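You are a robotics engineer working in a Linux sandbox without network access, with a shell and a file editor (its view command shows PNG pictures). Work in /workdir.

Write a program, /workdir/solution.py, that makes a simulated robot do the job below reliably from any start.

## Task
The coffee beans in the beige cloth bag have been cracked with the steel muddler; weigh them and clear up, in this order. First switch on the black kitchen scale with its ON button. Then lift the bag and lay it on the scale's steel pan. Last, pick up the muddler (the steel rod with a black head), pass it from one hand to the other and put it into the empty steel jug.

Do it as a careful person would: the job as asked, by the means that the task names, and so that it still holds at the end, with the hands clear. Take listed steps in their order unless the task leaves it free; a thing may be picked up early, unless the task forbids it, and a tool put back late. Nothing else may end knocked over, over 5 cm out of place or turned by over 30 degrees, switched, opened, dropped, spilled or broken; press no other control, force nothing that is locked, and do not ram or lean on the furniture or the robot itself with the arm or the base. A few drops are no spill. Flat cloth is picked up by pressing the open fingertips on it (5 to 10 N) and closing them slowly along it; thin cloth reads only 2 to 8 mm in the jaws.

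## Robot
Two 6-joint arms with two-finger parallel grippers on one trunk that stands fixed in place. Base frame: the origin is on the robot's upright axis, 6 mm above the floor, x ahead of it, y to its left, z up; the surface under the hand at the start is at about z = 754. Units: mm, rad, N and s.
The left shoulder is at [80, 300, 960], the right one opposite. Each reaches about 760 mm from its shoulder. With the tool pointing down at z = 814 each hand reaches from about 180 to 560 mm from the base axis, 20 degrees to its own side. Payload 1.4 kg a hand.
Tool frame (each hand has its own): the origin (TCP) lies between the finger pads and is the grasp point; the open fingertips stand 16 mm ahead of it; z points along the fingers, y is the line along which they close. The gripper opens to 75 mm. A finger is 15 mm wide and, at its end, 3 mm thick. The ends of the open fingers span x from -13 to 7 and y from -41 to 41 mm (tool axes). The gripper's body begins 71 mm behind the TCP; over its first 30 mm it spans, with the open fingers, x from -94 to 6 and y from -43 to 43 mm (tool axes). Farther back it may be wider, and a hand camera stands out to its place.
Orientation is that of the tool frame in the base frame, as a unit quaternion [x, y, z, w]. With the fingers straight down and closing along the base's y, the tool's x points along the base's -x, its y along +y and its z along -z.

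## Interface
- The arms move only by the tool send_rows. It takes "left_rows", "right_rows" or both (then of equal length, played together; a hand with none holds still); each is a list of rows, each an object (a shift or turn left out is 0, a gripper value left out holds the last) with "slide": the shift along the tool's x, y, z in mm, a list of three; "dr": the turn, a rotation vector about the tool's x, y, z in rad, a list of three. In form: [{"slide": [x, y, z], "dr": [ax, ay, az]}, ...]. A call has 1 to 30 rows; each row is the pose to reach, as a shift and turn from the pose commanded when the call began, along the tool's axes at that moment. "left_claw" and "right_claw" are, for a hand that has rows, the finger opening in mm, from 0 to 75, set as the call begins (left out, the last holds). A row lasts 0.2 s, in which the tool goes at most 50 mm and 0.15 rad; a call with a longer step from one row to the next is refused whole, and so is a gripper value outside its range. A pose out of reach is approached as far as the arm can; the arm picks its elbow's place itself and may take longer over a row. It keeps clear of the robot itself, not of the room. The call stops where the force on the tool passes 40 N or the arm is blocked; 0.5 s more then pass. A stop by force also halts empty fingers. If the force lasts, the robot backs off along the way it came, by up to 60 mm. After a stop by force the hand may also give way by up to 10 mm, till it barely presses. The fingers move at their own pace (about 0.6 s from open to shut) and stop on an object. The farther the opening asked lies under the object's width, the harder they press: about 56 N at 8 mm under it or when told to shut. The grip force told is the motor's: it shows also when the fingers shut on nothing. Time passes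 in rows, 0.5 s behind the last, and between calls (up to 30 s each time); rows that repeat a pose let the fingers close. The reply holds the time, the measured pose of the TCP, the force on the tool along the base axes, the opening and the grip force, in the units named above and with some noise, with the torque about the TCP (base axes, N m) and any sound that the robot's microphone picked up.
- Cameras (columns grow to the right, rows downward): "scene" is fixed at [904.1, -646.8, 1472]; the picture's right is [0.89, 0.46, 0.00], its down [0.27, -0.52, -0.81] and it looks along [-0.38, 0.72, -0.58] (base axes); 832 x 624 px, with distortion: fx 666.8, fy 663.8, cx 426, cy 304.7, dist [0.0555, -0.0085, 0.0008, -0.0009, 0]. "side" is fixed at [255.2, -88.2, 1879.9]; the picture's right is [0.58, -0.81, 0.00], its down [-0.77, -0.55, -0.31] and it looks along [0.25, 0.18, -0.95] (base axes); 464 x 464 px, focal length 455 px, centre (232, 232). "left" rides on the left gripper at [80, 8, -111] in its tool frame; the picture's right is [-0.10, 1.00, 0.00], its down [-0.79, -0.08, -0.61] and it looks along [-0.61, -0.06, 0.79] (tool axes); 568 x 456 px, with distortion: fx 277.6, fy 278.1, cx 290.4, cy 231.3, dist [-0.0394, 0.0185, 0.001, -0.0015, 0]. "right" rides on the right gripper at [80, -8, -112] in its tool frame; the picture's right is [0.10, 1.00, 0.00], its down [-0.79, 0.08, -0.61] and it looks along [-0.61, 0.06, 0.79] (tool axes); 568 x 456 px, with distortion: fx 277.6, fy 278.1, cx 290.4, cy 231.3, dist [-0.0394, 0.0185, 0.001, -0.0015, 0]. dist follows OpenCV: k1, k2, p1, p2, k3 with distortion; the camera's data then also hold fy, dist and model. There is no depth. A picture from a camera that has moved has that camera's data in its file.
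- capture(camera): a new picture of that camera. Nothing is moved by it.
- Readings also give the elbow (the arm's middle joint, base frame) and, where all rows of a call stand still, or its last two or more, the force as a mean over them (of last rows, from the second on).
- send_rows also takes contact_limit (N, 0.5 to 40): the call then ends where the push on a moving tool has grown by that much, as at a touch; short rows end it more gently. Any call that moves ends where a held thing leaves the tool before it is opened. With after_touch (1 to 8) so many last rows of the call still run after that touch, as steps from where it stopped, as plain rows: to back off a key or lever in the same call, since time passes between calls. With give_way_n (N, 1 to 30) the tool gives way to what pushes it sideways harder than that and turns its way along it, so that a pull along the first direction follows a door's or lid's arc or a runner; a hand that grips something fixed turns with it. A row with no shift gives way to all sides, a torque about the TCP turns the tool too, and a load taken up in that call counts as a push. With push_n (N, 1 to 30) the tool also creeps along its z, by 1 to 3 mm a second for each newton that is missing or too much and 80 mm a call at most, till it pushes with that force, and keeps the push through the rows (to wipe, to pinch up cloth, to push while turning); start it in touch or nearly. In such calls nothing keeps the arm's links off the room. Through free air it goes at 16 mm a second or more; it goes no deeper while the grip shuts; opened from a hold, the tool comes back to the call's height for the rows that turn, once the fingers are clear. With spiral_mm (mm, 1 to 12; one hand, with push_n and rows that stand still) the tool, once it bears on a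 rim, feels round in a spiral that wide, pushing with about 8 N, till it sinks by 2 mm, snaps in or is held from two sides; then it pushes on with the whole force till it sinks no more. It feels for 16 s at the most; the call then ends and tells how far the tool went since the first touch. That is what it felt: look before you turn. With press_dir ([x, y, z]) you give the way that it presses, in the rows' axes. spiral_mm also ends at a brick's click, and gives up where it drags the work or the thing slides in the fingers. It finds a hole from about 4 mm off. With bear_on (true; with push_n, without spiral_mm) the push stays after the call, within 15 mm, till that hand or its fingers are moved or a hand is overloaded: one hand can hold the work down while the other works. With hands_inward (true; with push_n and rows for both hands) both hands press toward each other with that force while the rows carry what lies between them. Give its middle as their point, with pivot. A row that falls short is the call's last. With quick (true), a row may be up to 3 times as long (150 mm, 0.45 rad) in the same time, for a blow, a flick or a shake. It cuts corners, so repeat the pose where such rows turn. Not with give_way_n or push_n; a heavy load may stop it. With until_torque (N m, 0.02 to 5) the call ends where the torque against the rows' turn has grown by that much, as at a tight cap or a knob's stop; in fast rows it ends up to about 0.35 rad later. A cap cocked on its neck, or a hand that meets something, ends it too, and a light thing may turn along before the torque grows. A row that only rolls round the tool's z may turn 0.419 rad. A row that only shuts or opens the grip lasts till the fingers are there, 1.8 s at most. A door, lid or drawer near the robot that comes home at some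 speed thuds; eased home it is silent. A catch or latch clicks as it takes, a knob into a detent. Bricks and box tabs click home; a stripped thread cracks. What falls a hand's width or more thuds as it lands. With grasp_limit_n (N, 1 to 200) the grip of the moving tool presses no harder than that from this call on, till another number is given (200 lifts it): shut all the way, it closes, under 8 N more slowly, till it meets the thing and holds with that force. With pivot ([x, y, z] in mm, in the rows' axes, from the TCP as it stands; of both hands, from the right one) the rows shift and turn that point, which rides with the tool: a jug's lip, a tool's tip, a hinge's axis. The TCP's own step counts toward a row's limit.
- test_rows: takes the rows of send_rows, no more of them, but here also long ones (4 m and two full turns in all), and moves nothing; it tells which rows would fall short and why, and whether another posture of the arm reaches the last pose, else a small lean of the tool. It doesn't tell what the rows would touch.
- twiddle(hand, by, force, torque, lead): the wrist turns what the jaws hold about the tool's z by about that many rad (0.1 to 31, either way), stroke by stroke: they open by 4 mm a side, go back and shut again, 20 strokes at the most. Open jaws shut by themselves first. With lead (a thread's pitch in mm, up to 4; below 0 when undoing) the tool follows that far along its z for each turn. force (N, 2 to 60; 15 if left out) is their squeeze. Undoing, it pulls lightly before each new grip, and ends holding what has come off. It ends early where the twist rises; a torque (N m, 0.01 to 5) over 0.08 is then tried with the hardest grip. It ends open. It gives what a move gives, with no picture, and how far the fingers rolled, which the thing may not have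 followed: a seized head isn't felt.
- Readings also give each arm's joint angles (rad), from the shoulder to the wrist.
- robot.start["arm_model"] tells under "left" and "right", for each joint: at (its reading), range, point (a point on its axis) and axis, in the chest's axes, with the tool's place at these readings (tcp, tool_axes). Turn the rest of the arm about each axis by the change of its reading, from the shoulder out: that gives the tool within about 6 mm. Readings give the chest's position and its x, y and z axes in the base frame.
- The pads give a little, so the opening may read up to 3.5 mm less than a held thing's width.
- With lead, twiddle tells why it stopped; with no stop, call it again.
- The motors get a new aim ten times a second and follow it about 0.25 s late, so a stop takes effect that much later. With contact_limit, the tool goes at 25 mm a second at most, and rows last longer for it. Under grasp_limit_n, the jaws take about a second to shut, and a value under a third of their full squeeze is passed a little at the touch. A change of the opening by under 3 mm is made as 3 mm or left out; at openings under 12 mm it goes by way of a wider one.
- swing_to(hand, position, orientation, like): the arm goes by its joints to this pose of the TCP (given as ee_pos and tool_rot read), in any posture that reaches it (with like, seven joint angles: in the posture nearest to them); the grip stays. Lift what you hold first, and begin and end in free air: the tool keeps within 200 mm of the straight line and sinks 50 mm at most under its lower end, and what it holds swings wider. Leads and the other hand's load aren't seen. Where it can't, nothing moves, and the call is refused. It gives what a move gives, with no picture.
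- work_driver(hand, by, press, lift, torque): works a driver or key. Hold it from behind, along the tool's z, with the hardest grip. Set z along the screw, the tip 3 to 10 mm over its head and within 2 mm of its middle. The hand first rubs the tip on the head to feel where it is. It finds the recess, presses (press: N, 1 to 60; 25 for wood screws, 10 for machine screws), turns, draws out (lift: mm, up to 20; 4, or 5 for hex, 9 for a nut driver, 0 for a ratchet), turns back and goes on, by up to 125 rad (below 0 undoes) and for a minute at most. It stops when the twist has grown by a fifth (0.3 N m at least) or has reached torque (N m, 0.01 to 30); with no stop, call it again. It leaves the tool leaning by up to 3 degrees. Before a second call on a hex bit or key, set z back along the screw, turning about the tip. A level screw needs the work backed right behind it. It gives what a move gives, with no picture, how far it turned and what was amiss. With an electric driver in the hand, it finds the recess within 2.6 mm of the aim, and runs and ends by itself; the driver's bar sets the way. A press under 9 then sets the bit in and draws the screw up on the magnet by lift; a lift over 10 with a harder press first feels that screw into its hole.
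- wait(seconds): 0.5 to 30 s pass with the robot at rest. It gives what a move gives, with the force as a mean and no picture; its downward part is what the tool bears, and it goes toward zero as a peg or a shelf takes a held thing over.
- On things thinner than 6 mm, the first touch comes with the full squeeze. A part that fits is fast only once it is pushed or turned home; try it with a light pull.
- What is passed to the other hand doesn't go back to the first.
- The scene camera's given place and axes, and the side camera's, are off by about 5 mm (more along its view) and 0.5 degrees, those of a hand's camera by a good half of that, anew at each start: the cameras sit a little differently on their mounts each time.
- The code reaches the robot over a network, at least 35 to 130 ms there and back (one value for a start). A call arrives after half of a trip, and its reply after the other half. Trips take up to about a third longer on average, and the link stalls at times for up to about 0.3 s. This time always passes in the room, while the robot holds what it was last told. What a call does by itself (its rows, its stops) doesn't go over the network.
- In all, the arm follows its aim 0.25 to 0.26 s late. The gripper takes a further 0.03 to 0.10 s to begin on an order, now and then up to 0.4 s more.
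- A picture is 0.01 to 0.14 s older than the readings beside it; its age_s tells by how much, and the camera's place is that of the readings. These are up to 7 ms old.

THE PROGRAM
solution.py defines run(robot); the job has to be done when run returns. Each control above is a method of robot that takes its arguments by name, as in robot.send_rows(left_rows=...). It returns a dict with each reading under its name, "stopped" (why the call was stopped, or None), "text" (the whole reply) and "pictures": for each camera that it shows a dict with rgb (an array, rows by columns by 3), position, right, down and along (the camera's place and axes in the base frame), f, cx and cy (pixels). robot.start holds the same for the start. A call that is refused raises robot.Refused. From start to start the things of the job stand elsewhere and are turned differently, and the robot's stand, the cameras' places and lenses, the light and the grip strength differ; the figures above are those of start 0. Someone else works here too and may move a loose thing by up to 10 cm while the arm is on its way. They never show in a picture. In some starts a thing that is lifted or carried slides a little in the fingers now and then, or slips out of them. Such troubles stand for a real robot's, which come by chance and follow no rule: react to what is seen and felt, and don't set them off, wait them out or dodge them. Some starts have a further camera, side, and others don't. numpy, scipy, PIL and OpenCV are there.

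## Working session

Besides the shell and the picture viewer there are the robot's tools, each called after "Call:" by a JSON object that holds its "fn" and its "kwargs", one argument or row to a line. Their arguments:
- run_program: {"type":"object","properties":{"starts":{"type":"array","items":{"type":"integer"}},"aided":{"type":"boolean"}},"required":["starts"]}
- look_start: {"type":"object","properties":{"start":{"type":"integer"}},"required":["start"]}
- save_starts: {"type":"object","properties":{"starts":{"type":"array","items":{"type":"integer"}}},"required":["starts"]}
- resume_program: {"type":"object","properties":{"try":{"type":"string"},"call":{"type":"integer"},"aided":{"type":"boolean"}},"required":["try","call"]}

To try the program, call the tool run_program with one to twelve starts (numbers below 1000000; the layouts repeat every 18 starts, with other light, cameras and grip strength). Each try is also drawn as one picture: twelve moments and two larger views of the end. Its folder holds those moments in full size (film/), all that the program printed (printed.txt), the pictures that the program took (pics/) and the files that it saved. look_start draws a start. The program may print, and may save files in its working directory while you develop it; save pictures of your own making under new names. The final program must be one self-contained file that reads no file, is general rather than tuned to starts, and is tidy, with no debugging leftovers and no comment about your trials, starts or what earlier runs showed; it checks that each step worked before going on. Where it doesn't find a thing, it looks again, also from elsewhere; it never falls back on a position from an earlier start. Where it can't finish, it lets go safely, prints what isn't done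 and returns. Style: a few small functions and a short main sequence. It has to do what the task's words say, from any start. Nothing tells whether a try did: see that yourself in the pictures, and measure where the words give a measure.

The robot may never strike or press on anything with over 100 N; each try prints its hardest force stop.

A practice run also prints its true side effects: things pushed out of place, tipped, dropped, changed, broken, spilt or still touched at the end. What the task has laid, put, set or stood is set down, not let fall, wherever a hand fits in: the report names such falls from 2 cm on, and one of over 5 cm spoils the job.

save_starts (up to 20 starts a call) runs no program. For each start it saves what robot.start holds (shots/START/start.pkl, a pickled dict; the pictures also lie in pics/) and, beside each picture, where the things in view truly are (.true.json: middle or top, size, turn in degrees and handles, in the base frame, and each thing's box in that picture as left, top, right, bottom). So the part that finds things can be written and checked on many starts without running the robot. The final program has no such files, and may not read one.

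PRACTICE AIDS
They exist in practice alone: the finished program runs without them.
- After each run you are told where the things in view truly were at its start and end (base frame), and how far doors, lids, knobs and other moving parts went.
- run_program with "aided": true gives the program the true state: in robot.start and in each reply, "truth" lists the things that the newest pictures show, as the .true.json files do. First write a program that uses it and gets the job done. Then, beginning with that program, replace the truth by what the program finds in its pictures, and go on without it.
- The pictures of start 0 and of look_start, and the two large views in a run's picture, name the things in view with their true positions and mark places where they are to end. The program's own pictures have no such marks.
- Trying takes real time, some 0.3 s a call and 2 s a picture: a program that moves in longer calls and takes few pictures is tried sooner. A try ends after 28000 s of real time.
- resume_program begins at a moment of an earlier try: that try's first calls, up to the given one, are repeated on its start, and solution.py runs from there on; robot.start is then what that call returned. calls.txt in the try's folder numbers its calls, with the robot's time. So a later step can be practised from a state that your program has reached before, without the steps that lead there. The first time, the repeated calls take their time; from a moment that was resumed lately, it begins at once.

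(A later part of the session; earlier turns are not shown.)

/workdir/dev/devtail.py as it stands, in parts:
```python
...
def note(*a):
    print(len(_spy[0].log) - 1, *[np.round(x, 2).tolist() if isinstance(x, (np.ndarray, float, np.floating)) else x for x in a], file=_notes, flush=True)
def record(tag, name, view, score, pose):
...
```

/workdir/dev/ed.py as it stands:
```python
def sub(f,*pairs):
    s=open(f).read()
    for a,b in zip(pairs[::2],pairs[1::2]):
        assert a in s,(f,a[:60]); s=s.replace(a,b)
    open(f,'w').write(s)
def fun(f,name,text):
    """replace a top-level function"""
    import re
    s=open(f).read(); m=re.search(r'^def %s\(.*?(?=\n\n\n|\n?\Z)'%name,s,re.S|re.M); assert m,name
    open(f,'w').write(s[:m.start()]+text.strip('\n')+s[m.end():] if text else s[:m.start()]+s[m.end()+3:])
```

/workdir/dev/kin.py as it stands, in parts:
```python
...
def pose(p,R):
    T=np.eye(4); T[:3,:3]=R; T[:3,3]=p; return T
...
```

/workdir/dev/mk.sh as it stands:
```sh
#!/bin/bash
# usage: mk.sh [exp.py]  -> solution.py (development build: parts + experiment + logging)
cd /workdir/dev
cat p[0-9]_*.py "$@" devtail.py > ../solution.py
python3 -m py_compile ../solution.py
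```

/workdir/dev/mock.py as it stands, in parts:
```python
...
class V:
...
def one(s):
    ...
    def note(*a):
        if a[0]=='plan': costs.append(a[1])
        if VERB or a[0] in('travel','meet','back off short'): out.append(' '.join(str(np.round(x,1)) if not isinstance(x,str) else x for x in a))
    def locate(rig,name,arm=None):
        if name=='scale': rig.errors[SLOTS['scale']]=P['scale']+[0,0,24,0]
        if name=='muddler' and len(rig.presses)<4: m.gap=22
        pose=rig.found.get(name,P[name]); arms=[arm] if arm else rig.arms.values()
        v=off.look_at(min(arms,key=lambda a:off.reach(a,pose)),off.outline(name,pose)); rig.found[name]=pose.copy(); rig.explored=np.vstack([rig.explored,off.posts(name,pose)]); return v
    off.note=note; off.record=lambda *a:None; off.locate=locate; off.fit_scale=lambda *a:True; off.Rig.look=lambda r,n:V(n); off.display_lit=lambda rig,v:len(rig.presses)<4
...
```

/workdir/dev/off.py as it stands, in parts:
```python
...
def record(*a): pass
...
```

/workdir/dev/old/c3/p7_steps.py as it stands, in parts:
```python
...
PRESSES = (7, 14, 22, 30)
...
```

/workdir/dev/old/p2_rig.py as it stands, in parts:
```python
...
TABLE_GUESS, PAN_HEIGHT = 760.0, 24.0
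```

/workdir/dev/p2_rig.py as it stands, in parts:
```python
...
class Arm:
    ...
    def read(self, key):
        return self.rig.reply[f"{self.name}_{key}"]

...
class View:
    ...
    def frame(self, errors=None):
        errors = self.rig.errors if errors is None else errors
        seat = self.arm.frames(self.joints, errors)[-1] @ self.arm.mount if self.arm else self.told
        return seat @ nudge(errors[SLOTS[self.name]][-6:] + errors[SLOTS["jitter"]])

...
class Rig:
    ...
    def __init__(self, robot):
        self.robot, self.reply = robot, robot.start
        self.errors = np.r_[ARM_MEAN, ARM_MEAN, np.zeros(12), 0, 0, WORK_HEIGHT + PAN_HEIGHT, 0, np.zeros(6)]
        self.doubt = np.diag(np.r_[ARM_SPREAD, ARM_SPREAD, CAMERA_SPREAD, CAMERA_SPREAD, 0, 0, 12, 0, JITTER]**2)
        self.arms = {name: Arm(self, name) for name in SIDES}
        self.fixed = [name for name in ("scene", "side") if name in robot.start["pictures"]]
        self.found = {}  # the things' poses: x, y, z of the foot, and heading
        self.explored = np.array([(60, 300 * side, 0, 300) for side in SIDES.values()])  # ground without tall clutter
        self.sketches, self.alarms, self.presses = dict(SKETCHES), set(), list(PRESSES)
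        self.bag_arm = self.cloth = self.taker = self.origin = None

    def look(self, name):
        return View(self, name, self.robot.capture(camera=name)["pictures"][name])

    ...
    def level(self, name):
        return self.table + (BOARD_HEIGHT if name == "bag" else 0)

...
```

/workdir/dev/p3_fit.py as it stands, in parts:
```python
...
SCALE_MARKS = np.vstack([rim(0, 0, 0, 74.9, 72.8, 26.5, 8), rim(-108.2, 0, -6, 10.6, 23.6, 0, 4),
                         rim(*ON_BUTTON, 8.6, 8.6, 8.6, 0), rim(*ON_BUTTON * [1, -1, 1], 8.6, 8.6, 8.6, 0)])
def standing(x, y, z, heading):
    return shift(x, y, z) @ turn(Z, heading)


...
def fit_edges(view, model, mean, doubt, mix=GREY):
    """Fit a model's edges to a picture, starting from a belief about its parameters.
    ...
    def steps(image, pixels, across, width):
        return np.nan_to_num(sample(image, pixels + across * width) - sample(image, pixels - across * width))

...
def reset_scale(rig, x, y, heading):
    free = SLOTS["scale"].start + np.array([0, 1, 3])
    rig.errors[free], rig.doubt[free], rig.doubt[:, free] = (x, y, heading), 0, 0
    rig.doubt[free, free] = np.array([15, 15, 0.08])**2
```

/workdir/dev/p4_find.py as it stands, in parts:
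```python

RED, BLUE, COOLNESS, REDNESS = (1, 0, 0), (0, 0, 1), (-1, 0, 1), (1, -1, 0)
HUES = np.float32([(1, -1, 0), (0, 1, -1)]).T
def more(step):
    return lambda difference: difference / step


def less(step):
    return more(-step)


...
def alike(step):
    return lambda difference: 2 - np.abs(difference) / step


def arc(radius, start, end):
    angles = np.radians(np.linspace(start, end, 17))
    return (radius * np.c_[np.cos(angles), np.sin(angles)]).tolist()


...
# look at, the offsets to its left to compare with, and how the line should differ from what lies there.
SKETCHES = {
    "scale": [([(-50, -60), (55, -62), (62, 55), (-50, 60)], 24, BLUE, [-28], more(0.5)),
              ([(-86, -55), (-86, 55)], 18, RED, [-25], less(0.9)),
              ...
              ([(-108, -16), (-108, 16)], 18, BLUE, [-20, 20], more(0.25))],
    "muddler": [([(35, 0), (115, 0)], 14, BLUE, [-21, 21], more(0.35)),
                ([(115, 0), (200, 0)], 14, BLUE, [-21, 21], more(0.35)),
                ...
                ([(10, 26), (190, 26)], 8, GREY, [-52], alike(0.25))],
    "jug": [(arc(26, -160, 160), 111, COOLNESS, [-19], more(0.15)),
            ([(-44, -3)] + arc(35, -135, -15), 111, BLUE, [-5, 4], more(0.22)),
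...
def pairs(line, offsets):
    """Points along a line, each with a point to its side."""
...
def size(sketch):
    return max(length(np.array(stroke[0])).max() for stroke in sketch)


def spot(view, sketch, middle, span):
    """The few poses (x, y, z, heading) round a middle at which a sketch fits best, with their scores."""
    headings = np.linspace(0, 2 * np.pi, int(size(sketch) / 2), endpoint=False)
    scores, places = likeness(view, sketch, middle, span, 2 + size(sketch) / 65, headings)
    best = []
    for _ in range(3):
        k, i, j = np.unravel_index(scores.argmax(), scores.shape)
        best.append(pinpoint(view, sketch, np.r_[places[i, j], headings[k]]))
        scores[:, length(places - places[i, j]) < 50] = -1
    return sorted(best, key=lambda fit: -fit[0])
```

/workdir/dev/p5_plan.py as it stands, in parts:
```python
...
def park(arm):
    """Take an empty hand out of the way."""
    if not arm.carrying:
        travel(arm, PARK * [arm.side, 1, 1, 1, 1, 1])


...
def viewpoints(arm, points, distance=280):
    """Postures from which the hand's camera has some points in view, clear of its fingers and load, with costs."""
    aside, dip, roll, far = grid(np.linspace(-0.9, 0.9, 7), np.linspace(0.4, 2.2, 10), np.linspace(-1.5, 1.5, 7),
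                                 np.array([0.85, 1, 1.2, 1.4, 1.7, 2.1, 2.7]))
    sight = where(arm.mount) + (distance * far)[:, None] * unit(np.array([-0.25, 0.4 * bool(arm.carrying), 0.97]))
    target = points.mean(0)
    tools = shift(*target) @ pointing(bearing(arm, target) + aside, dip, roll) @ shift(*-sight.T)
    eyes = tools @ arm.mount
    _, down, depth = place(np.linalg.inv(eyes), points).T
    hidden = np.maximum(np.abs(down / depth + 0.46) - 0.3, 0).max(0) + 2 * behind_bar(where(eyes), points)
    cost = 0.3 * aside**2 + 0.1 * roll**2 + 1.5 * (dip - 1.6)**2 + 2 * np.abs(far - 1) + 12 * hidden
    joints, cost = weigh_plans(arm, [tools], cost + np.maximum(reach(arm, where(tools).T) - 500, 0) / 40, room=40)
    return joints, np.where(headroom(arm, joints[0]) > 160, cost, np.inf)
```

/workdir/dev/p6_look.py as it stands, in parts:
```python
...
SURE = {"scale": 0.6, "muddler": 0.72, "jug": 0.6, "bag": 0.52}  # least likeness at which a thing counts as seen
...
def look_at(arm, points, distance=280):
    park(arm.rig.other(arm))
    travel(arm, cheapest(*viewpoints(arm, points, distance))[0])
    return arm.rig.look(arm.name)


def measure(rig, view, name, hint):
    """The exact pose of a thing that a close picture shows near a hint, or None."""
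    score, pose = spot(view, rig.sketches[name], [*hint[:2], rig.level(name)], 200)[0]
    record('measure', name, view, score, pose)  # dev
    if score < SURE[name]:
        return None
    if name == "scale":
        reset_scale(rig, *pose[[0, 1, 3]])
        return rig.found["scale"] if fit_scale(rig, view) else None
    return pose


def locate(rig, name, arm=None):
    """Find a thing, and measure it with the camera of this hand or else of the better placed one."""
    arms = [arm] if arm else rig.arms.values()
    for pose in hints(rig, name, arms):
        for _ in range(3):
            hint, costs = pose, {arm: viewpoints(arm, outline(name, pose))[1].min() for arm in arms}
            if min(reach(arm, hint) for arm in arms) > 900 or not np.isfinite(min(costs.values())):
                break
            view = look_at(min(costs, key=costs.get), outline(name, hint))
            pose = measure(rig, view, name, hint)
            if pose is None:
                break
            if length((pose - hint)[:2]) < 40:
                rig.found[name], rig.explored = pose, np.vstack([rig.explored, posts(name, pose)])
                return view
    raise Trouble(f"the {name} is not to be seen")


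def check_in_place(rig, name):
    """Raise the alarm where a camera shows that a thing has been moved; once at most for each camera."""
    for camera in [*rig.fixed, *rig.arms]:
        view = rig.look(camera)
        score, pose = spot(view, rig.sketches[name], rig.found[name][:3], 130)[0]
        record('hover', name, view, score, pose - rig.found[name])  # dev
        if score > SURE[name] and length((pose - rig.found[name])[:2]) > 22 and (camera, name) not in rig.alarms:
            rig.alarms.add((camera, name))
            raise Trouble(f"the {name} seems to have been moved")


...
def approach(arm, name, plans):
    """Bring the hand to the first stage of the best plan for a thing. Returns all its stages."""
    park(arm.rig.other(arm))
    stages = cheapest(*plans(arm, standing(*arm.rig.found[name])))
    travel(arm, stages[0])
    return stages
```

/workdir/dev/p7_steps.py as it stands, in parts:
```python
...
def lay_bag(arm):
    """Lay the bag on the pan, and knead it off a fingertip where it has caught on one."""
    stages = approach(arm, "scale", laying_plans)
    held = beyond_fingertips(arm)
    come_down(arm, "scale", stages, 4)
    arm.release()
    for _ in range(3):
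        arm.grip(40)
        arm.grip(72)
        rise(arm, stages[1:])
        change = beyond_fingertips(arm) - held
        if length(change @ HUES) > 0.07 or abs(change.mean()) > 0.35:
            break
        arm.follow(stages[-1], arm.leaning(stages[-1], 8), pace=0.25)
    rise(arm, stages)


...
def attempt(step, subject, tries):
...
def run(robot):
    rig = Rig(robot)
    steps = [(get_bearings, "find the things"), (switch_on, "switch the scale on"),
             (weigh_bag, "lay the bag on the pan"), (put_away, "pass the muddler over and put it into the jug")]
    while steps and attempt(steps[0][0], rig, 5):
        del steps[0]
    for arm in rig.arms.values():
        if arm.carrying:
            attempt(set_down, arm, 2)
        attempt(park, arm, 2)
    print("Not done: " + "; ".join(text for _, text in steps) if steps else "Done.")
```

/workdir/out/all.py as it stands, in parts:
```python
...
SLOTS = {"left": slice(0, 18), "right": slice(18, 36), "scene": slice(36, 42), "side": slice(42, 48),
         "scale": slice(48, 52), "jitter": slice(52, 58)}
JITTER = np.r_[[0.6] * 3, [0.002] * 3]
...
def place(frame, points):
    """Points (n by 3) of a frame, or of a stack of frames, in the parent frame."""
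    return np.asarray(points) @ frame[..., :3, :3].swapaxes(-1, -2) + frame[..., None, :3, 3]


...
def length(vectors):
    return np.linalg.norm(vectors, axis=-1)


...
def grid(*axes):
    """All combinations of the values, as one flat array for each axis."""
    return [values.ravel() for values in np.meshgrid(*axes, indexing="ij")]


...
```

View /workdir/start0/pics/000_scene.png

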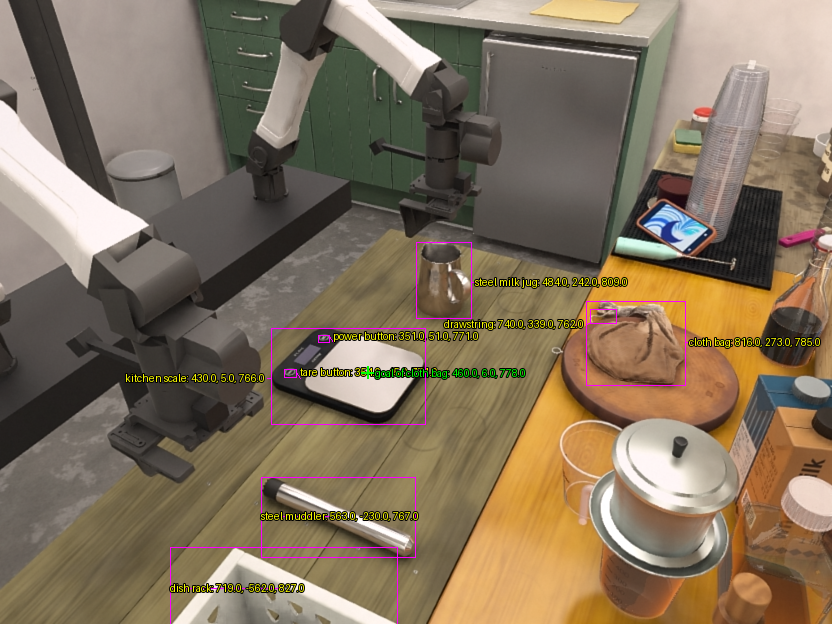

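```bash
cd /workdir/dev; cat > /tmp/e.py <<'EOF'
from ed import *
s=open('p4_find.py').read()
a=s.index('    "muddler": [([(35, 0)'); b=s.index('    "jug": [(arc(26')
s=s[:a]+'''    "muddler": [*STEEL_HALF,
                ([(35, 0), (120, 0)], 14, CYAN, [-20, 20], more(0.45)),
                ([(8, 0), (20, 0)], 14, RED, [-21, 21], less(0.1)),
                ([(18, -6), (18, 6)], 20, RED, [-17], less(0.7)),
                ([(60, 21), (200, 21)], 8, CYAN, [-42, 16], alike(0.14))],
'''+s[b:]
s=s.replace('''SKETCHES = {
''','''STEEL_HALF = [([(120, 0), (160, 0)], 14, CYAN, [-24, 24], more(0.5)),
              ([(160, 0), (200, 0)], 14, CYAN, [-24, 24], more(0.5)),
              ([(120, 0), (200, 0)], 14, COOLNESS, [-24, 24], more(0.2)),
              ([(200, -4), (200, 4)], 14, CYAN, [-28, -45], more(0.4)),
              ([(130, 26), (235, 26), (235, -26), (130, -26)], 8, CYAN, [18], alike(0.12)),
              ([(130, 26), (235, 26), (235, -26), (130, -26)], 8, COOLNESS, [18], alike(0.05)),
              ([(130, 26), (235, 26)], 8, REDNESS, [-52, -70], alike(0.03))]
SKETCHES = {
''')
open('p4_find.py','w').write(s)
sub('p4_find.py','RED, BLUE, COOLNESS, REDNESS = (1, 0, 0), (0, 0, 1), (-1, 0, 1), (1, -1, 0)','RED, BLUE, CYAN, COOLNESS, REDNESS = (1, 0, 0), (0, 0, 1), (0, 0.5, 0.5), (-1, 0, 1), (1, -1, 0)',
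 '2 + size(sketch) / 65','2.1 + size(sketch) * span / 60000','for _ in range(3):\n        k, i, j','for _ in range(4):\n        k, i, j','places[i, j]) < 50','places[i, j]) < 30')
fun('p5_plan.py','outline','''
def outline(sketch, pose):
    """The points that have to be in view for a sketch to fit."""
    return place(standing(*pose), [(*point, height) for line, height, _, offsets, _ in sketch
                                   for point in pairs(line, offsets)[::2, 1]])
''')
sub('p5_plan.py','+ 2 * behind_bar','+ 3 * behind_bar')
fun('p6_look.py','hints','''
def sightings(rig, name, arms):
    """Scored guesses at a thing's pose: first from the fixed cameras, then from one hand's picture after another."""
    sketch = STEEL_HALF if name == "muddler" else rig.sketches[name]  # the crossbar may hide the muddler's head
    for arm in rig.arms.values():
        park(arm)
    for camera in rig.fixed: record('fixed', '', rig.look(camera), 0, [0])  # dev
    yield [fit for camera in rig.fixed for fit in spot(rig.look(camera), sketch, [500, 0, rig.level(name)], 850)]
    for out, swing in zip(*grid([250, 560], [0.3, -0.7, 1.3])):
        for arm in arms:
            target = np.array([60 + out * np.cos(swing), (300 + out * np.sin(swing)) * arm.side, rig.level(name)])
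            view = look_at(arm, target[None], 520)
            record('survey', '', view, 0, target)  # dev
            yield spot(view, sketch, target, 450)[:1]


def hints(rig, name, arms):
    """Where to look closely for a thing: where it was last, at the good guesses, and at the best of the others."""
    if name in rig.found:
        yield rig.found[name]
    guesses = []
    for fits in sightings(rig, name, arms):
        guesses = sorted(guesses + fits, key=lambda fit: fit[0])
        note('hints', name, *[np.r_[score, pose[:2]] for score, pose in fits])
        while guesses and guesses[-1][0] > SURE[name]:
            yield guesses.pop()[1]
    yield from (pose for _, pose in guesses[:-4:-1])
''')
sub('p6_look.py','outline(name, pose)','outline(sketch, pose)','outline(name, hint)','outline(sketch, hint)',
 '    arms = [arm] if arm else rig.arms.values()\n','    arms, sketch = [arm] if arm else rig.arms.values(), rig.sketches[name]\n    rig.doubted.discard(name)\n',
 '''        if score > SURE[name] and length((pose - rig.found[name])[:2]) > 22 and (camera, name) not in rig.alarms:
            rig.alarms.add((camera, name))
''','''        moved = score > SURE[name] + 0.05 and 22 < length((pose - rig.found[name])[:2]) < 130
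        if moved and (camera, name) not in rig.alarms:
            rig.alarms.add((camera, name))
            rig.doubted.add(name)
''',
 '''all its stages."""
''','''all its stages."""
    if name in arm.rig.doubted:
        locate(arm.rig, name, arm)
''',
 '''    if score < SURE[name]:
        return None
    if name == "scale":
        reset_scale(rig, *pose[[0, 1, 3]])
        return rig.found["scale"] if fit_scale(rig, view) else None
    return pose
''','''    if name == "scale" and score > SURE[name] - 0.15:
        return rig.found["scale"] if fit_scale(rig, view, pose) else None
    return pose if score > SURE[name] else None
''')
sub('p2_rig.py','self.sketches, self.alarms, self.presses = dict(SKETCHES), set(), list(PRESSES)','self.sketches, self.presses = dict(SKETCHES), list(PRESSES)\n        self.alarms, self.doubted = set(), set()')
fun('p3_fit.py','reset_scale','')
fun('p3_fit.py','fit_scale','''
def fit_scale(rig, view, guess=None):
    """Fit the scale in a picture, afresh if there is a new guess at its pose.

    That tells where it is, and how the camera and its arm are off."""
    def model(errors):
        return SCALE_MARKS, np.linalg.inv(standing(*errors[SLOTS["scale"]])) @ view.frame(errors)

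    def forget(slots, values, spreads):
        errors[slots], doubt[slots], doubt[:, slots] = values, 0, 0
        doubt[slots, slots] = np.square(spreads)

    errors, doubt = rig.errors.copy(), rig.doubt.copy()
    if guess is not None:
        forget(np.r_[SLOTS["scale"]][[0, 1, 3]], guess[[0, 1, 3]], [15, 15, 0.08])
    errors, doubt, share, surprise = fit_edges(view, model, errors, doubt)
    note('fit', view.name, share, surprise)
    if share < 0.4 or surprise > 6:
        return False
    forget(np.r_[SLOTS["jitter"]], 0, JITTER)
    rig.errors, rig.doubt = errors, doubt
    rig.found["scale"] = errors[SLOTS["scale"]] - [0, 0, PAN_HEIGHT, 0]
    return True
''')
sub('p7_steps.py','length(change @ HUES) > 0.07 or abs(change.mean()) > 0.35','length(change @ HUES) > 0.05 or abs(change.mean()) > 0.2','attempt(steps[0][0], rig, 5)','attempt(steps[0][0], rig, 6)')
sub('mock.py','off.outline(name,pose)','off.outline(rig.sketches[name],pose)')
EOF
PYTHONPATH=. python3 /tmp/e.py; tail -30 p3_fit.py; cat off.py; cat bagev.py; ls ../runs/020*; grep -h beyond ../runs/020*/notes.txt | head -60
```

```text
            offset = np.linalg.solve(information, slopes * weight @ wanted)
            miss = wanted - offset @ slopes
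    share = np.mean(seen & (np.abs(miss) < 1))
    return mean + root @ offset, root @ np.linalg.solve(information, root.T), share, length(offset)


def fit_scale(rig, view, guess=None):
    """Fit the scale in a picture, afresh if there is a new guess at its pose.

    That tells where it is, and how the camera and its arm are off."""
    def model(errors):
        return SCALE_MARKS, np.linalg.inv(standing(*errors[SLOTS["scale"]])) @ view.frame(errors)

    def forget(slots, values, spreads):
        errors[slots], doubt[slots], doubt[:, slots] = values, 0, 0
        doubt[slots, slots] = np.square(spreads)

    errors, doubt = rig.errors.copy(), rig.doubt.copy()
    if guess is not None:
        forget(np.r_[SLOTS["scale"]][[0, 1, 3]], guess[[0, 1, 3]], [15, 15, 0.08])
    errors, doubt, share, surprise = fit_edges(view, model, errors, doubt)
    note('fit', view.name, share, surprise)
    if share < 0.4 or surprise > 6:
        return False
    forget(np.r_[SLOTS["jitter"]], 0, JITTER)
    rig.errors, rig.doubt = errors, doubt
    rig.found["scale"] = errors[SLOTS["scale"]] - [0, 0, PAN_HEIGHT, 0]
    return True


"""offline helpers: load the program parts, replay logs"""
import pickle,glob,time,sys,os
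src=''.join(open(f).read() for f in sorted(glob.glob('/workdir/dev/p[0-9]_*.py')))
def note(*a): 
    if VERBOSE: print(*[np.round(x,2) if not isinstance(x,str) else x for x in a])
VERBOSE=True
exec(compile(src,'/workdir/out/all.py','exec')); open('/workdir/out/all.py','w').write(src)
np.set_printoptions(precision=2,suppress=True,linewidth=170)
class Fake:
    def __init__(s,start): s.start=start
def things(d): return {t['name']:t for t in d['truth']}
def true_scale(T):
    d=np.array(T['cloth bag']['centre'])-T['steel muddler']['centre']
    return np.r_[T['scale pan']['top'],np.arctan2(d[1],d[0])-np.arctan2(254+240,394-125)]
def save(im,name='z'): cv2.imwrite('/workdir/out/%s.png'%name,np.ascontiguousarray(im[...,::-1]))
def tile(ims,W):
    ims=list(ims)
    while len(ims)%W: ims.append(ims[0]*0)
    return np.vstack([np.hstack(ims[i:i+W]) for i in range(0,len(ims),W)])
class PV(View):
    """view with a fixed frame"""
    def __init__(s,picture,frame): s.picture=picture; s.f=frame; s.image=np.log(picture['rgb'].astype(np.float32)+12); s.arm=None
    def frame(s,errors=None): return s.f
def plan(v,F,hx,hy,res,image=None):
    """ortho picture on the xy plane of frame F: up=+x, left=+y"""
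    a,b=np.meshgrid(np.arange(hx,-hx-1e-6,-res),np.arange(hy,-hy-1e-6,-res),indexing='ij')
    uv=v.pixels(place(F,np.stack([a,b,0*a],-1))).astype(np.float32)
    return cv2.remap(v.picture['rgb'] if image is None else image,uv,None,cv2.INTER_CUBIC)
def rule(im,res,step,col=(0,255,0)):
    h,w=im.shape[:2]; o=im.copy()
    for k in range(-20,21):
        cv2.line(o,(0,int(h//2+k*step/res)),(w,int(h//2+k*step/res)),col if k else (255,0,0),1); cv2.line(o,(int(w//2+k*step/res),0),(int(w//2+k*step/res),h),col if k else (255,0,0),1)
    return cv2.addWeighted(im,.6,o,.4,0)
def true_poses(T):
    S=true_scale(T); z=S[2]-24; F=standing(*S); j=T['steel milk jug']; a=np.radians(j['yaw'])
    return {'scale':np.r_[S[:2],z,S[3]],'muddler':np.r_[np.array(T['steel muddler']['centre'][:2])-105*F[:2,0],z,S[3]],'jug':np.r_[np.array(j['centre'][:2])-19*np.array([np.cos(a),np.sin(a)]),z,a],'bag':np.r_[place(F,[[364,222,0]])[0][:2],z+31,S[3]]}
def shot(s):
    import json; T={}
    for f in glob.glob(f'/workdir/shots/{s}/pics/*.true.json'):
        for t in json.load(open(f))['things']: T.setdefault(t['name'],t)
    return pickle.load(open(f'/workdir/shots/{s}/start.pkl','rb')),T
def perr(p,t): return np.hypot(*(p-t)[:2]),np.degrees((p[3]-t[3]+np.pi)%(2*np.pi)-np.pi)
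def record(*a): pass
def records(pattern):
    for f in sorted(glob.glob('/workdir/runs/%s/log.pkl'%pattern)):
        c=f.replace('log.pkl','rec.pkl')
        if not os.path.exists(c): pickle.dump(pickle.load(open(f,'rb'))[1],open(c,'wb'))
        for r in pickle.load(open(c,'rb')): r['run']=f.split('/')[-2]; yield r
def rview(r):
    v=PV(r['picture'],r['frame']); m=np.unpackbits(r['mask'])[:v.image[...,0].size].reshape(v.image.shape[:2]); v.image[m>0]=np.nan; v.name=r['cam']; return v
def label(im,t,y=12): cv2.putText(im,t,(2,y),0,.42,(0,0,0),3); cv2.putText(im,t,(2,y),0,.42,(255,255,0),1); return im
"""bag's true centre: in the believed bag frame while held, and at release"""
from off import *
for f in sorted(glob.glob('/workdir/runs/%s/log.pkl'%sys.argv[1])):
    log,recs=pickle.load(open(f,'rb')); rig=Rig(Fake(log[0][2])); rig.errors=recs[-1]['errors']; out=[]
    for r in [r for r in recs if r['tag']=='hover' and r['name']=='scale' and r['cam'] in SIDES and r['held'][r['cam']] is not None]:
        arm=rig.arms[r['cam']]; H=r['held'][arm.name]; i=r['call']; loc=lambda B,d:str(np.round(place(np.linalg.inv(B),[things(d)['cloth bag']['centre']])[0]).astype(int))
        out.append('dip %d hover %s'%(np.degrees(-np.arcsin(H[2,2])),loc(r['tools'][arm.name]@H,log[i][2])))
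        while log[i][1].get(arm.name+'_claw') is None: i+=1
        rig.reply=log[i-1][2]; B=arm.tool()@H; S=r['found']['scale']
        out.append('tilt %d pan %s down %s g%d open %s after %s'%(np.degrees(np.arccos(B[2,2])),np.round(place(np.linalg.inv(B),[S[:3]+[0,0,24]])[0]).astype(int),loc(B,log[i-1][2]),arm.read('finger_gap'),loc(B,log[i+1][2]),loc(B,log[i+2][2])))
    print(f.split('/')[-2][2:],' '.join(' '.join(out).split()))
../runs/020_start36:
calls.txt
film
film.png
log.pkl
notes.txt
pics
printed.txt
solution.py

../runs/020_start37:
calls.txt
film
film.png
log.pkl
notes.txt
pics
printed.txt
solution.py

../runs/020_start38:
calls.txt
film
film.png
log.pkl
notes.txt
pics
printed.txt
solution.py

../runs/020_start39:
calls.txt
film
film.png
log.pkl
notes.txt
pics
printed.txt
solution.py

../runs/020_start40:
calls.txt
film
film.png
log.pkl
notes.txt
pics
printed.txt
solution.py

../runs/020_start41:
calls.txt
film
film.png
log.pkl
notes.txt
pics
printed.txt
solution.py

../runs/020_start42:
calls.txt
film
film.png
log.pkl
notes.txt
pics
printed.txt
solution.py

../runs/020_start43:
calls.txt
film
film.png
log.pkl
notes.txt
pics
printed.txt
solution.py

../runs/020_start44:
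calls.txt
film
film.png
log.pkl
notes.txt
pics
printed.txt
solution.py

../runs/020_start45:
calls.txt
film
film.png
log.pkl
notes.txt
pics
printed.txt
solution.py

../runs/020_start46:
calls.txt
film
film.png
log.pkl
notes.txt
pics
printed.txt
solution.py

../runs/020_start47:
calls.txt
film
film.png
log.pkl
notes.txt
pics
printed.txt
solution.py
93 beyond [4.460000038146973, 4.099999904632568, 3.7899999618530273]
95 beyond [4.239999771118164, 3.990000009536743, 3.75]
113 beyond [5.010000228881836, 4.829999923706055, 4.639999866485596]
94 beyond [4.329999923706055, 3.940000057220459, 3.6500000953674316]
96 beyond [4.239999771118164, 3.869999885559082, 3.5899999141693115]
112 beyond [4.860000133514404, 4.78000020980835, 4.75]
103 beyond [4.510000228881836, 4.210000038146973, 3.940000057220459]
105 beyond [4.420000076293945, 4.119999885559082, 3.8499999046325684]
115 beyond [4.46999979019165, 4.179999828338623, 3.9000000953674316]
131 beyond [4.78000020980835, 4.53000020980835, 4.21999979019165]
136 beyond [4.760000228881836, 4.489999771118164, 4.190000057220459]
141 beyond [4.78000020980835, 4.519999980926514, 4.21999979019165]
96 beyond [4.829999923706055, 4.460000038146973, 4.25]
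98 beyond [4.769999980926514, 4.409999847412109, 4.190000057220459]
120 beyond [5.480000019073486, 4.940000057220459, 4.659999847412109]
96 beyond [4.579999923706055, 4.150000095367432, 3.690000057220459]
98 beyond [4.179999828338623, 3.8499999046325684, 3.490000009536743]
123 beyond [4.429999828338623, 4.380000114440918, 4.460000038146973]
91 beyond [4.5, 4.159999847412109, 3.8299999237060547]
93 beyond [4.400000095367432, 4.139999866485596, 3.8299999237060547]
115 beyond [5.179999828338623, 4.989999771118164, 4.590000152587891]
98 beyond [4.289999961853027, 3.9200000762939453, 3.5999999046325684]
100 beyond [4.230000019073486, 3.950000047683716, 3.680000066757202]
123 beyond [5.099999904632568, 4.989999771118164, 4.860000133514404]
90 beyond [4.789999961853027, 4.489999771118164, 4.199999809265137]
92 beyond [4.869999885559082, 4.579999923706055, 4.25]
108 beyond [4.869999885559082, 4.690000057220459, 4.46999979019165]
101 beyond [4.590000152587891, 4.369999885559082, 4.119999885559082]
103 beyond [4.46999979019165, 4.25, 4.019999980926514]
119 beyond [4.510000228881836, 4.440000057220459, 4.329999923706055]
86 beyond [4.460000038146973, 4.079999923706055, 3.890000104904175]
88 beyond [4.260000228881836, 3.940000057220459, 3.759999990463257]
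104 beyond [4.880000114440918, 4.510000228881836, 4.119999885559082]
185 beyond [4.519999980926514, 4.230000019073486, 3.930000066757202]
187 beyond [4.389999866485596, 4.090000152587891, 3.7899999618530273]
203 beyond [4.760000228881836, 4.619999885559082, 4.329999923706055]
```

```bash
cd /workdir/dev; export OMP_NUM_THREADS=1; sed -i 's/length(change @ HUES) > 0.05 or abs(change.mean()) > 0.2:/length(change @ HUES) > 0.06 or abs(change.mean()) > 0.25:/' p7_steps.py; sed -i 's/np.round(x, 2).tolist() if/np.round(np.array(x, float), 2).tolist() if/' devtail.py; python3 bagev.py '020*'; grep -h "off pan\|pinch" ../runs/020*/notes.txt | cut -c1-100
```

```text
0_start36 dip 27 hover [-5 33 12] tilt 0 pan [-2 24 -4] down [-6 33 16] g2 open [ 0 34 11] after [ 0 34 12] dip 27 hover [-5 33 13] tilt 0 pan [-2 24 -4] down [-6 33 16] g2 open [ 0 34 11] after [ 0 34 12]
0_start37 dip 30 hover [-6 34 13] tilt 1 pan [-5 27 -8] down [-6 33 18] g2 open [ 1 37 12] after [ 1 37 13] dip 30 hover [-6 32 14] tilt 1 pan [-5 27 -8] down [-6 33 18] g2 open [ 1 37 12] after [ 1 37 13]
0_start38 dip 54 hover [-1 35 11] tilt 15 pan [ 3 30 0] down [-2 35 19] g2 open [ 1 32 13] after [ 1 32 14] dip 54 hover [-2 36 12] tilt 15 pan [ 3 30 0] down [-2 35 19] g2 open [ 1 32 13] after [ 1 32 14] dip 54 hover [-2 34 11] tilt 15 pan [ 3 30 0] down [-2 35 19] g2 open [ 1 32 13] after [ 1 32 14]
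0_start39 dip 44 hover [-8 28 17] tilt 0 pan [-1 24 -6] down [-8 27 20] g6 open [-3 31 14] after [-2 31 15] dip 44 hover [-8 28 17] tilt 0 pan [-1 24 -6] down [-8 27 20] g6 open [-3 31 14] after [-2 31 15]
0_start40 dip 28 hover [-1 24 15] tilt 0 pan [-1 27 -1] down [-2 22 21] g7 open [ 2 17 15] after [ 1 18 16] dip 28 hover [-2 21 17] tilt 0 pan [-1 27 -1] down [-2 22 21] g7 open [ 2 17 15] after [ 1 18 16]
0_start41 dip 27 hover [-8 30 18] tilt 0 pan [-1 24 -3] down [-9 30 21] g4 open [-3 18 16] after [-5 19 15] dip 27 hover [-9 30 18] tilt 0 pan [-1 24 -3] down [-9 30 21] g4 open [-3 18 16] after [-5 19 15]
0_start42 
0_start43 dip 29 hover [-3 30 21] tilt 0 pan [-1 25 -2] down [-4 29 25] g7 open [-4 24 16] after [-4 26 15] dip 29 hover [-5 30 22] tilt 0 pan [-1 25 -2] down [-4 29 25] g7 open [-4 24 16] after [-4 26 15]
0_start44 dip 53 hover [-6 28 17] tilt 0 pan [-1 25 -5] down [-5 27 19] g5 open [ 0 19 14] after [ 1 17 14] dip 53 hover [-5 28 17] tilt 0 pan [-1 25 -5] down [-5 27 19] g5 open [ 0 19 14] after [ 1 17 14]
0_start45 dip 44 hover [ 1 39 8] tilt 6 pan [ 3 28 1] down [ 1 40 16] g0 open [-18 62 13] after [-29 64 11] dip 44 hover [ 2 39 8] tilt 6 pan [ 3 28 1] down [ 1 40 16] g0 open [-18 62 13] after [-29 64 11]
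0_start46 dip 34 hover [-4 30 13] tilt 0 pan [ 1 22 -1] down [-6 30 16] g5 open [-1 26 12] after [-2 28 12] dip 34 hover [-5 29 14] tilt 0 pan [ 1 22 -1] down [-6 30 16] g5 open [-1 26 12] after [-2 28 12]
0_start47 dip 42 hover [-1 37 9] tilt 1 pan [-2 21 -7] down [ 0 36 12] g0 open [ 7 23 9] after [ 7 23 9] dip 42 hover [-1 36 9] tilt 1 pan [-2 21 -7] down [ 0 36 12] g0 open [ 7 23 9] after [ 7 23 9]
63 off pan [-365.99, -237.2, -29.0]
91 pinch [[-20.67, 13.4, 12.29]] 5.4
116 off pan [-6.17, -1.45, -29.0]
64 off pan [-365.47, -235.41, -29.0]
92 pinch [[-15.02, 18.07, 17.03]] 2.3
115 off pan [-12.74, -6.44, -29.0]
82 off pan [-367.66, -245.44, -29.0]
101 pinch [[-5.17, 11.28, 12.26]] 6.6
146 off pan [-1.85, 9.94, -29.0]
64 off pan [-362.83, -242.37, -29.0]
94 pinch [[-10.89, 10.99, 13.95]] 7.5
123 off pan [-3.4, 8.28, -29.0]
64 off pan [-369.98, -232.05, -29.0]
93 pinch [[-16.88, 11.65, 11.26]] 7.5
126 off pan [-0.77, 14.74, -29.0]
64 off pan [-366.72, -237.11, -29.0]
88 pinch [[-15.69, 16.57, 10.3]] 5.0
118 off pan [3.76, 17.98, -29.0]
65 off pan [-358.0, -244.05, -29.0]
96 pinch [[-23.55, 12.54, 13.94]] 8.2
126 off pan [-1.78, 7.42, -29.0]
64 off pan [-360.43, -248.38, -29.0]
88 pinch [[-5.1, 12.57, 14.87]] 6.3
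111 off pan [-9.09, 16.14, -29.0]
75 off pan [-355.19, -241.19, -29.0]
99 pinch [[-6.41, 7.91, 9.53]] 0.8
122 off pan [12.05, -22.75, -29.0]
63 off pan [-369.47, -232.1, -29.0]
84 pinch [[-16.53, 12.21, 9.3]] 6.2
107 off pan [1.34, 3.99, -29.0]
161 off pan [-366.02, -239.12, -29.0]
183 pinch [[-10.16, 5.91, 18.15]] 0.7
206 off pan [-15.04, 9.88, -29.0]
```

```bash
cd /workdir/dev; export OMP_NUM_THREADS=1; time python3 mock.py 0 18 | cut -c1-260
```

```text
 0 10s rows 790 costs [1.2 0.4 1.3 2.4 1.2 0.1 1.2 2.4 2.3 0.  1.  0.8 0.4 0.8 0.1 0.  0.2 0.7 0.7] meet 0.3 -1.6 1.7 62.9 [510. -70. 884.] 0.8; !! Done.
 1 11s rows 841 costs [1.3 0.3 0.7 2.  1.3 0.1 1.3 2.  1.6 0.  1.  0.7 0.3 0.7 0.  0.  0.2 0.7 0.7] meet 0.3 -1.6 1.7 56.1 [ 510. -140.  881.] 0.7; !! Done.
 2 10s rows 864 costs [10.3  0.4  0.7  1.8  8.3  0.8  8.3  1.4  0.2  4.2  9.1  0.7  0.7  0.7  0.6  0.5  0.   1.4  0.8] meet 0.8 -1.6 2.6 17.5 [ 300. -140.  883.] 0.9; !! Done.
 3 10s rows 834 costs [1.1 0.4 0.8 1.8 1.1 0.1 1.1 1.6 0.7 0.3 1.2 0.8 0.4 0.8 0.  0.  0.2 0.7 0.7] meet 0.3 -1.6 1.5 56.8 [510. -70. 891.] 0.8; !! Done.
 4 10s rows 835 costs [1.1 0.4 0.7 2.4 1.2 0.1 1.2 2.4 2.6 0.  0.9 0.7 0.4 0.7 0.  0.  0.3 0.7 0.8] meet 0.3 -1.6 1.5 56.9 [510. -70. 892.] 0.8; !! Done.
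 5 10s rows 858 costs [1.1 0.4 0.7 2.4 1.2 0.1 1.2 2.4 1.9 0.5 1.1 0.7 0.4 0.7 0.  0.  0.2 0.7 0.7] meet 0.3 -1.6 1.6 56.9 [ 510. -140.  886.] 0.8; !! Done.
 6 10s rows 860 costs [3.4 0.4 1.3 2.1 2.9 0.1 2.9 1.8 0.6 0.6 2.8 1.3 0.6 1.3 3.9 2.4 0.1 1.  0.8] meet 0.5 -1.6 4.5 6.1 [ 300. -140.  895.] 0.8; !! Done.
 7 10s rows 837 costs [1.1 0.4 1.  2.4 1.2 0.1 1.2 2.4 2.8 0.  0.9 0.7 0.4 0.7 0.  0.  0.2 0.7 0.8] meet 0.3 -1.6 1.5 56.8 [510. -70. 884.] 0.8; !! Done.
 8 9s rows 823 costs [4.5 0.4 0.7 1.4 4.5 1.4 4.5 1.  0.2 0.2 3.1 0.7 0.4 2.4 2.2 0.3 0.4 1.1 0.8] meet 0.3 -1.6 3.7 108.0 [370. 140. 895.] 0.6; !! Done.
 9 9s rows 812 costs [3.1 0.3 0.8 1.8 3.1 0.1 3.1 1.8 0.6 0.7 1.3 0.8 1.  0.8 0.7 0.6 0.  1.5 0.8] meet 0.8 -1.6 3.0 15.4 [ 300. -140.  937.] 0.9; !! Done.
10 10s rows 798 costs [1.2 0.4 0.8 1.9 1.2 0.1 1.2 1.9 1.3 0.2 1.  0.7 0.4 0.7 0.  0.  0.3 0.7 0.7] meet 0.3 -1.6 1.4 56.9 [510.   0. 890.] 0.8; !! Done.
11 10s rows 863 costs [1.8 1.  0.7 2.2 1.8 0.1 1.8 1.9 0.9 0.1 1.2 0.7 0.6 0.7 1.5 1.  0.1 1.  0.8] meet 0.5 -1.6 3.2 8.8 [ 440. -140.  884.] 0.9; !! Done.
12 10s rows 820 costs [1.3 0.3 1.  2.2 1.3 0.  1.3 2.2 1.6 0.  0.9 0.7 0.3 0.7 0.  0.  0.2 0.7 0.7] meet 0.3 -1.6 1.4 56.9 [510.  70. 880.] 0.8; !! Done.
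13 10s rows 798 costs [1.3 0.4 1.4 2.2 1.3 0.1 1.3 2.2 1.6 0.  1.  0.9 0.4 0.9 0.1 0.1 0.  0.7 0.7] meet 0.5 -1.6 1.6 62.6 [510.   0. 900.] 0.8; !! Done.
14 9s rows 798 costs [1.2 0.4 1.4 2.3 1.2 0.  1.2 2.  1.4 0.  1.  0.8 0.4 0.8 0.1 0.  0.3 0.7 0.8] meet 0.3 -1.6 1.5 62.8 [510.   0. 890.] 0.8; !! Done.
15 9s rows 804 costs [1.2 1.  0.7 2.4 1.2 0.  1.2 2.4 2.5 0.1 1.  0.7 0.6 0.7 0.2 0.4 0.2 1.  0.8] meet 0.5 -1.6 2.1 32.9 [ 510. -140.  888.] 0.8; !! Done.
16 9s rows 878 costs [3.4 1.1 0.7 2.2 3.4 0.1 3.4 1.8 0.8 0.2 1.4 0.7 1.7 0.7 0.1 0.4 0.  2.1 1.5] meet 1.0 -1.6 2.6 43.7 [ 370. -140.  896.] 0.9; !! Done.
17 9s rows 802 costs [1.3 0.4 1.5 2.4 1.3 0.1 1.3 2.4 2.3 0.  1.  1.  0.4 1.  0.1 0.  0.  0.7 0.7] meet 0.5 -1.6 1.7 69.0 [510.   0. 897.] 0.7; !! Done.
real	1m33.628s
user	3m1.932s
sys	0m1.364s
```

```bash
cd /workdir/dev; ./mk.sh
```

```text
(no output)
```

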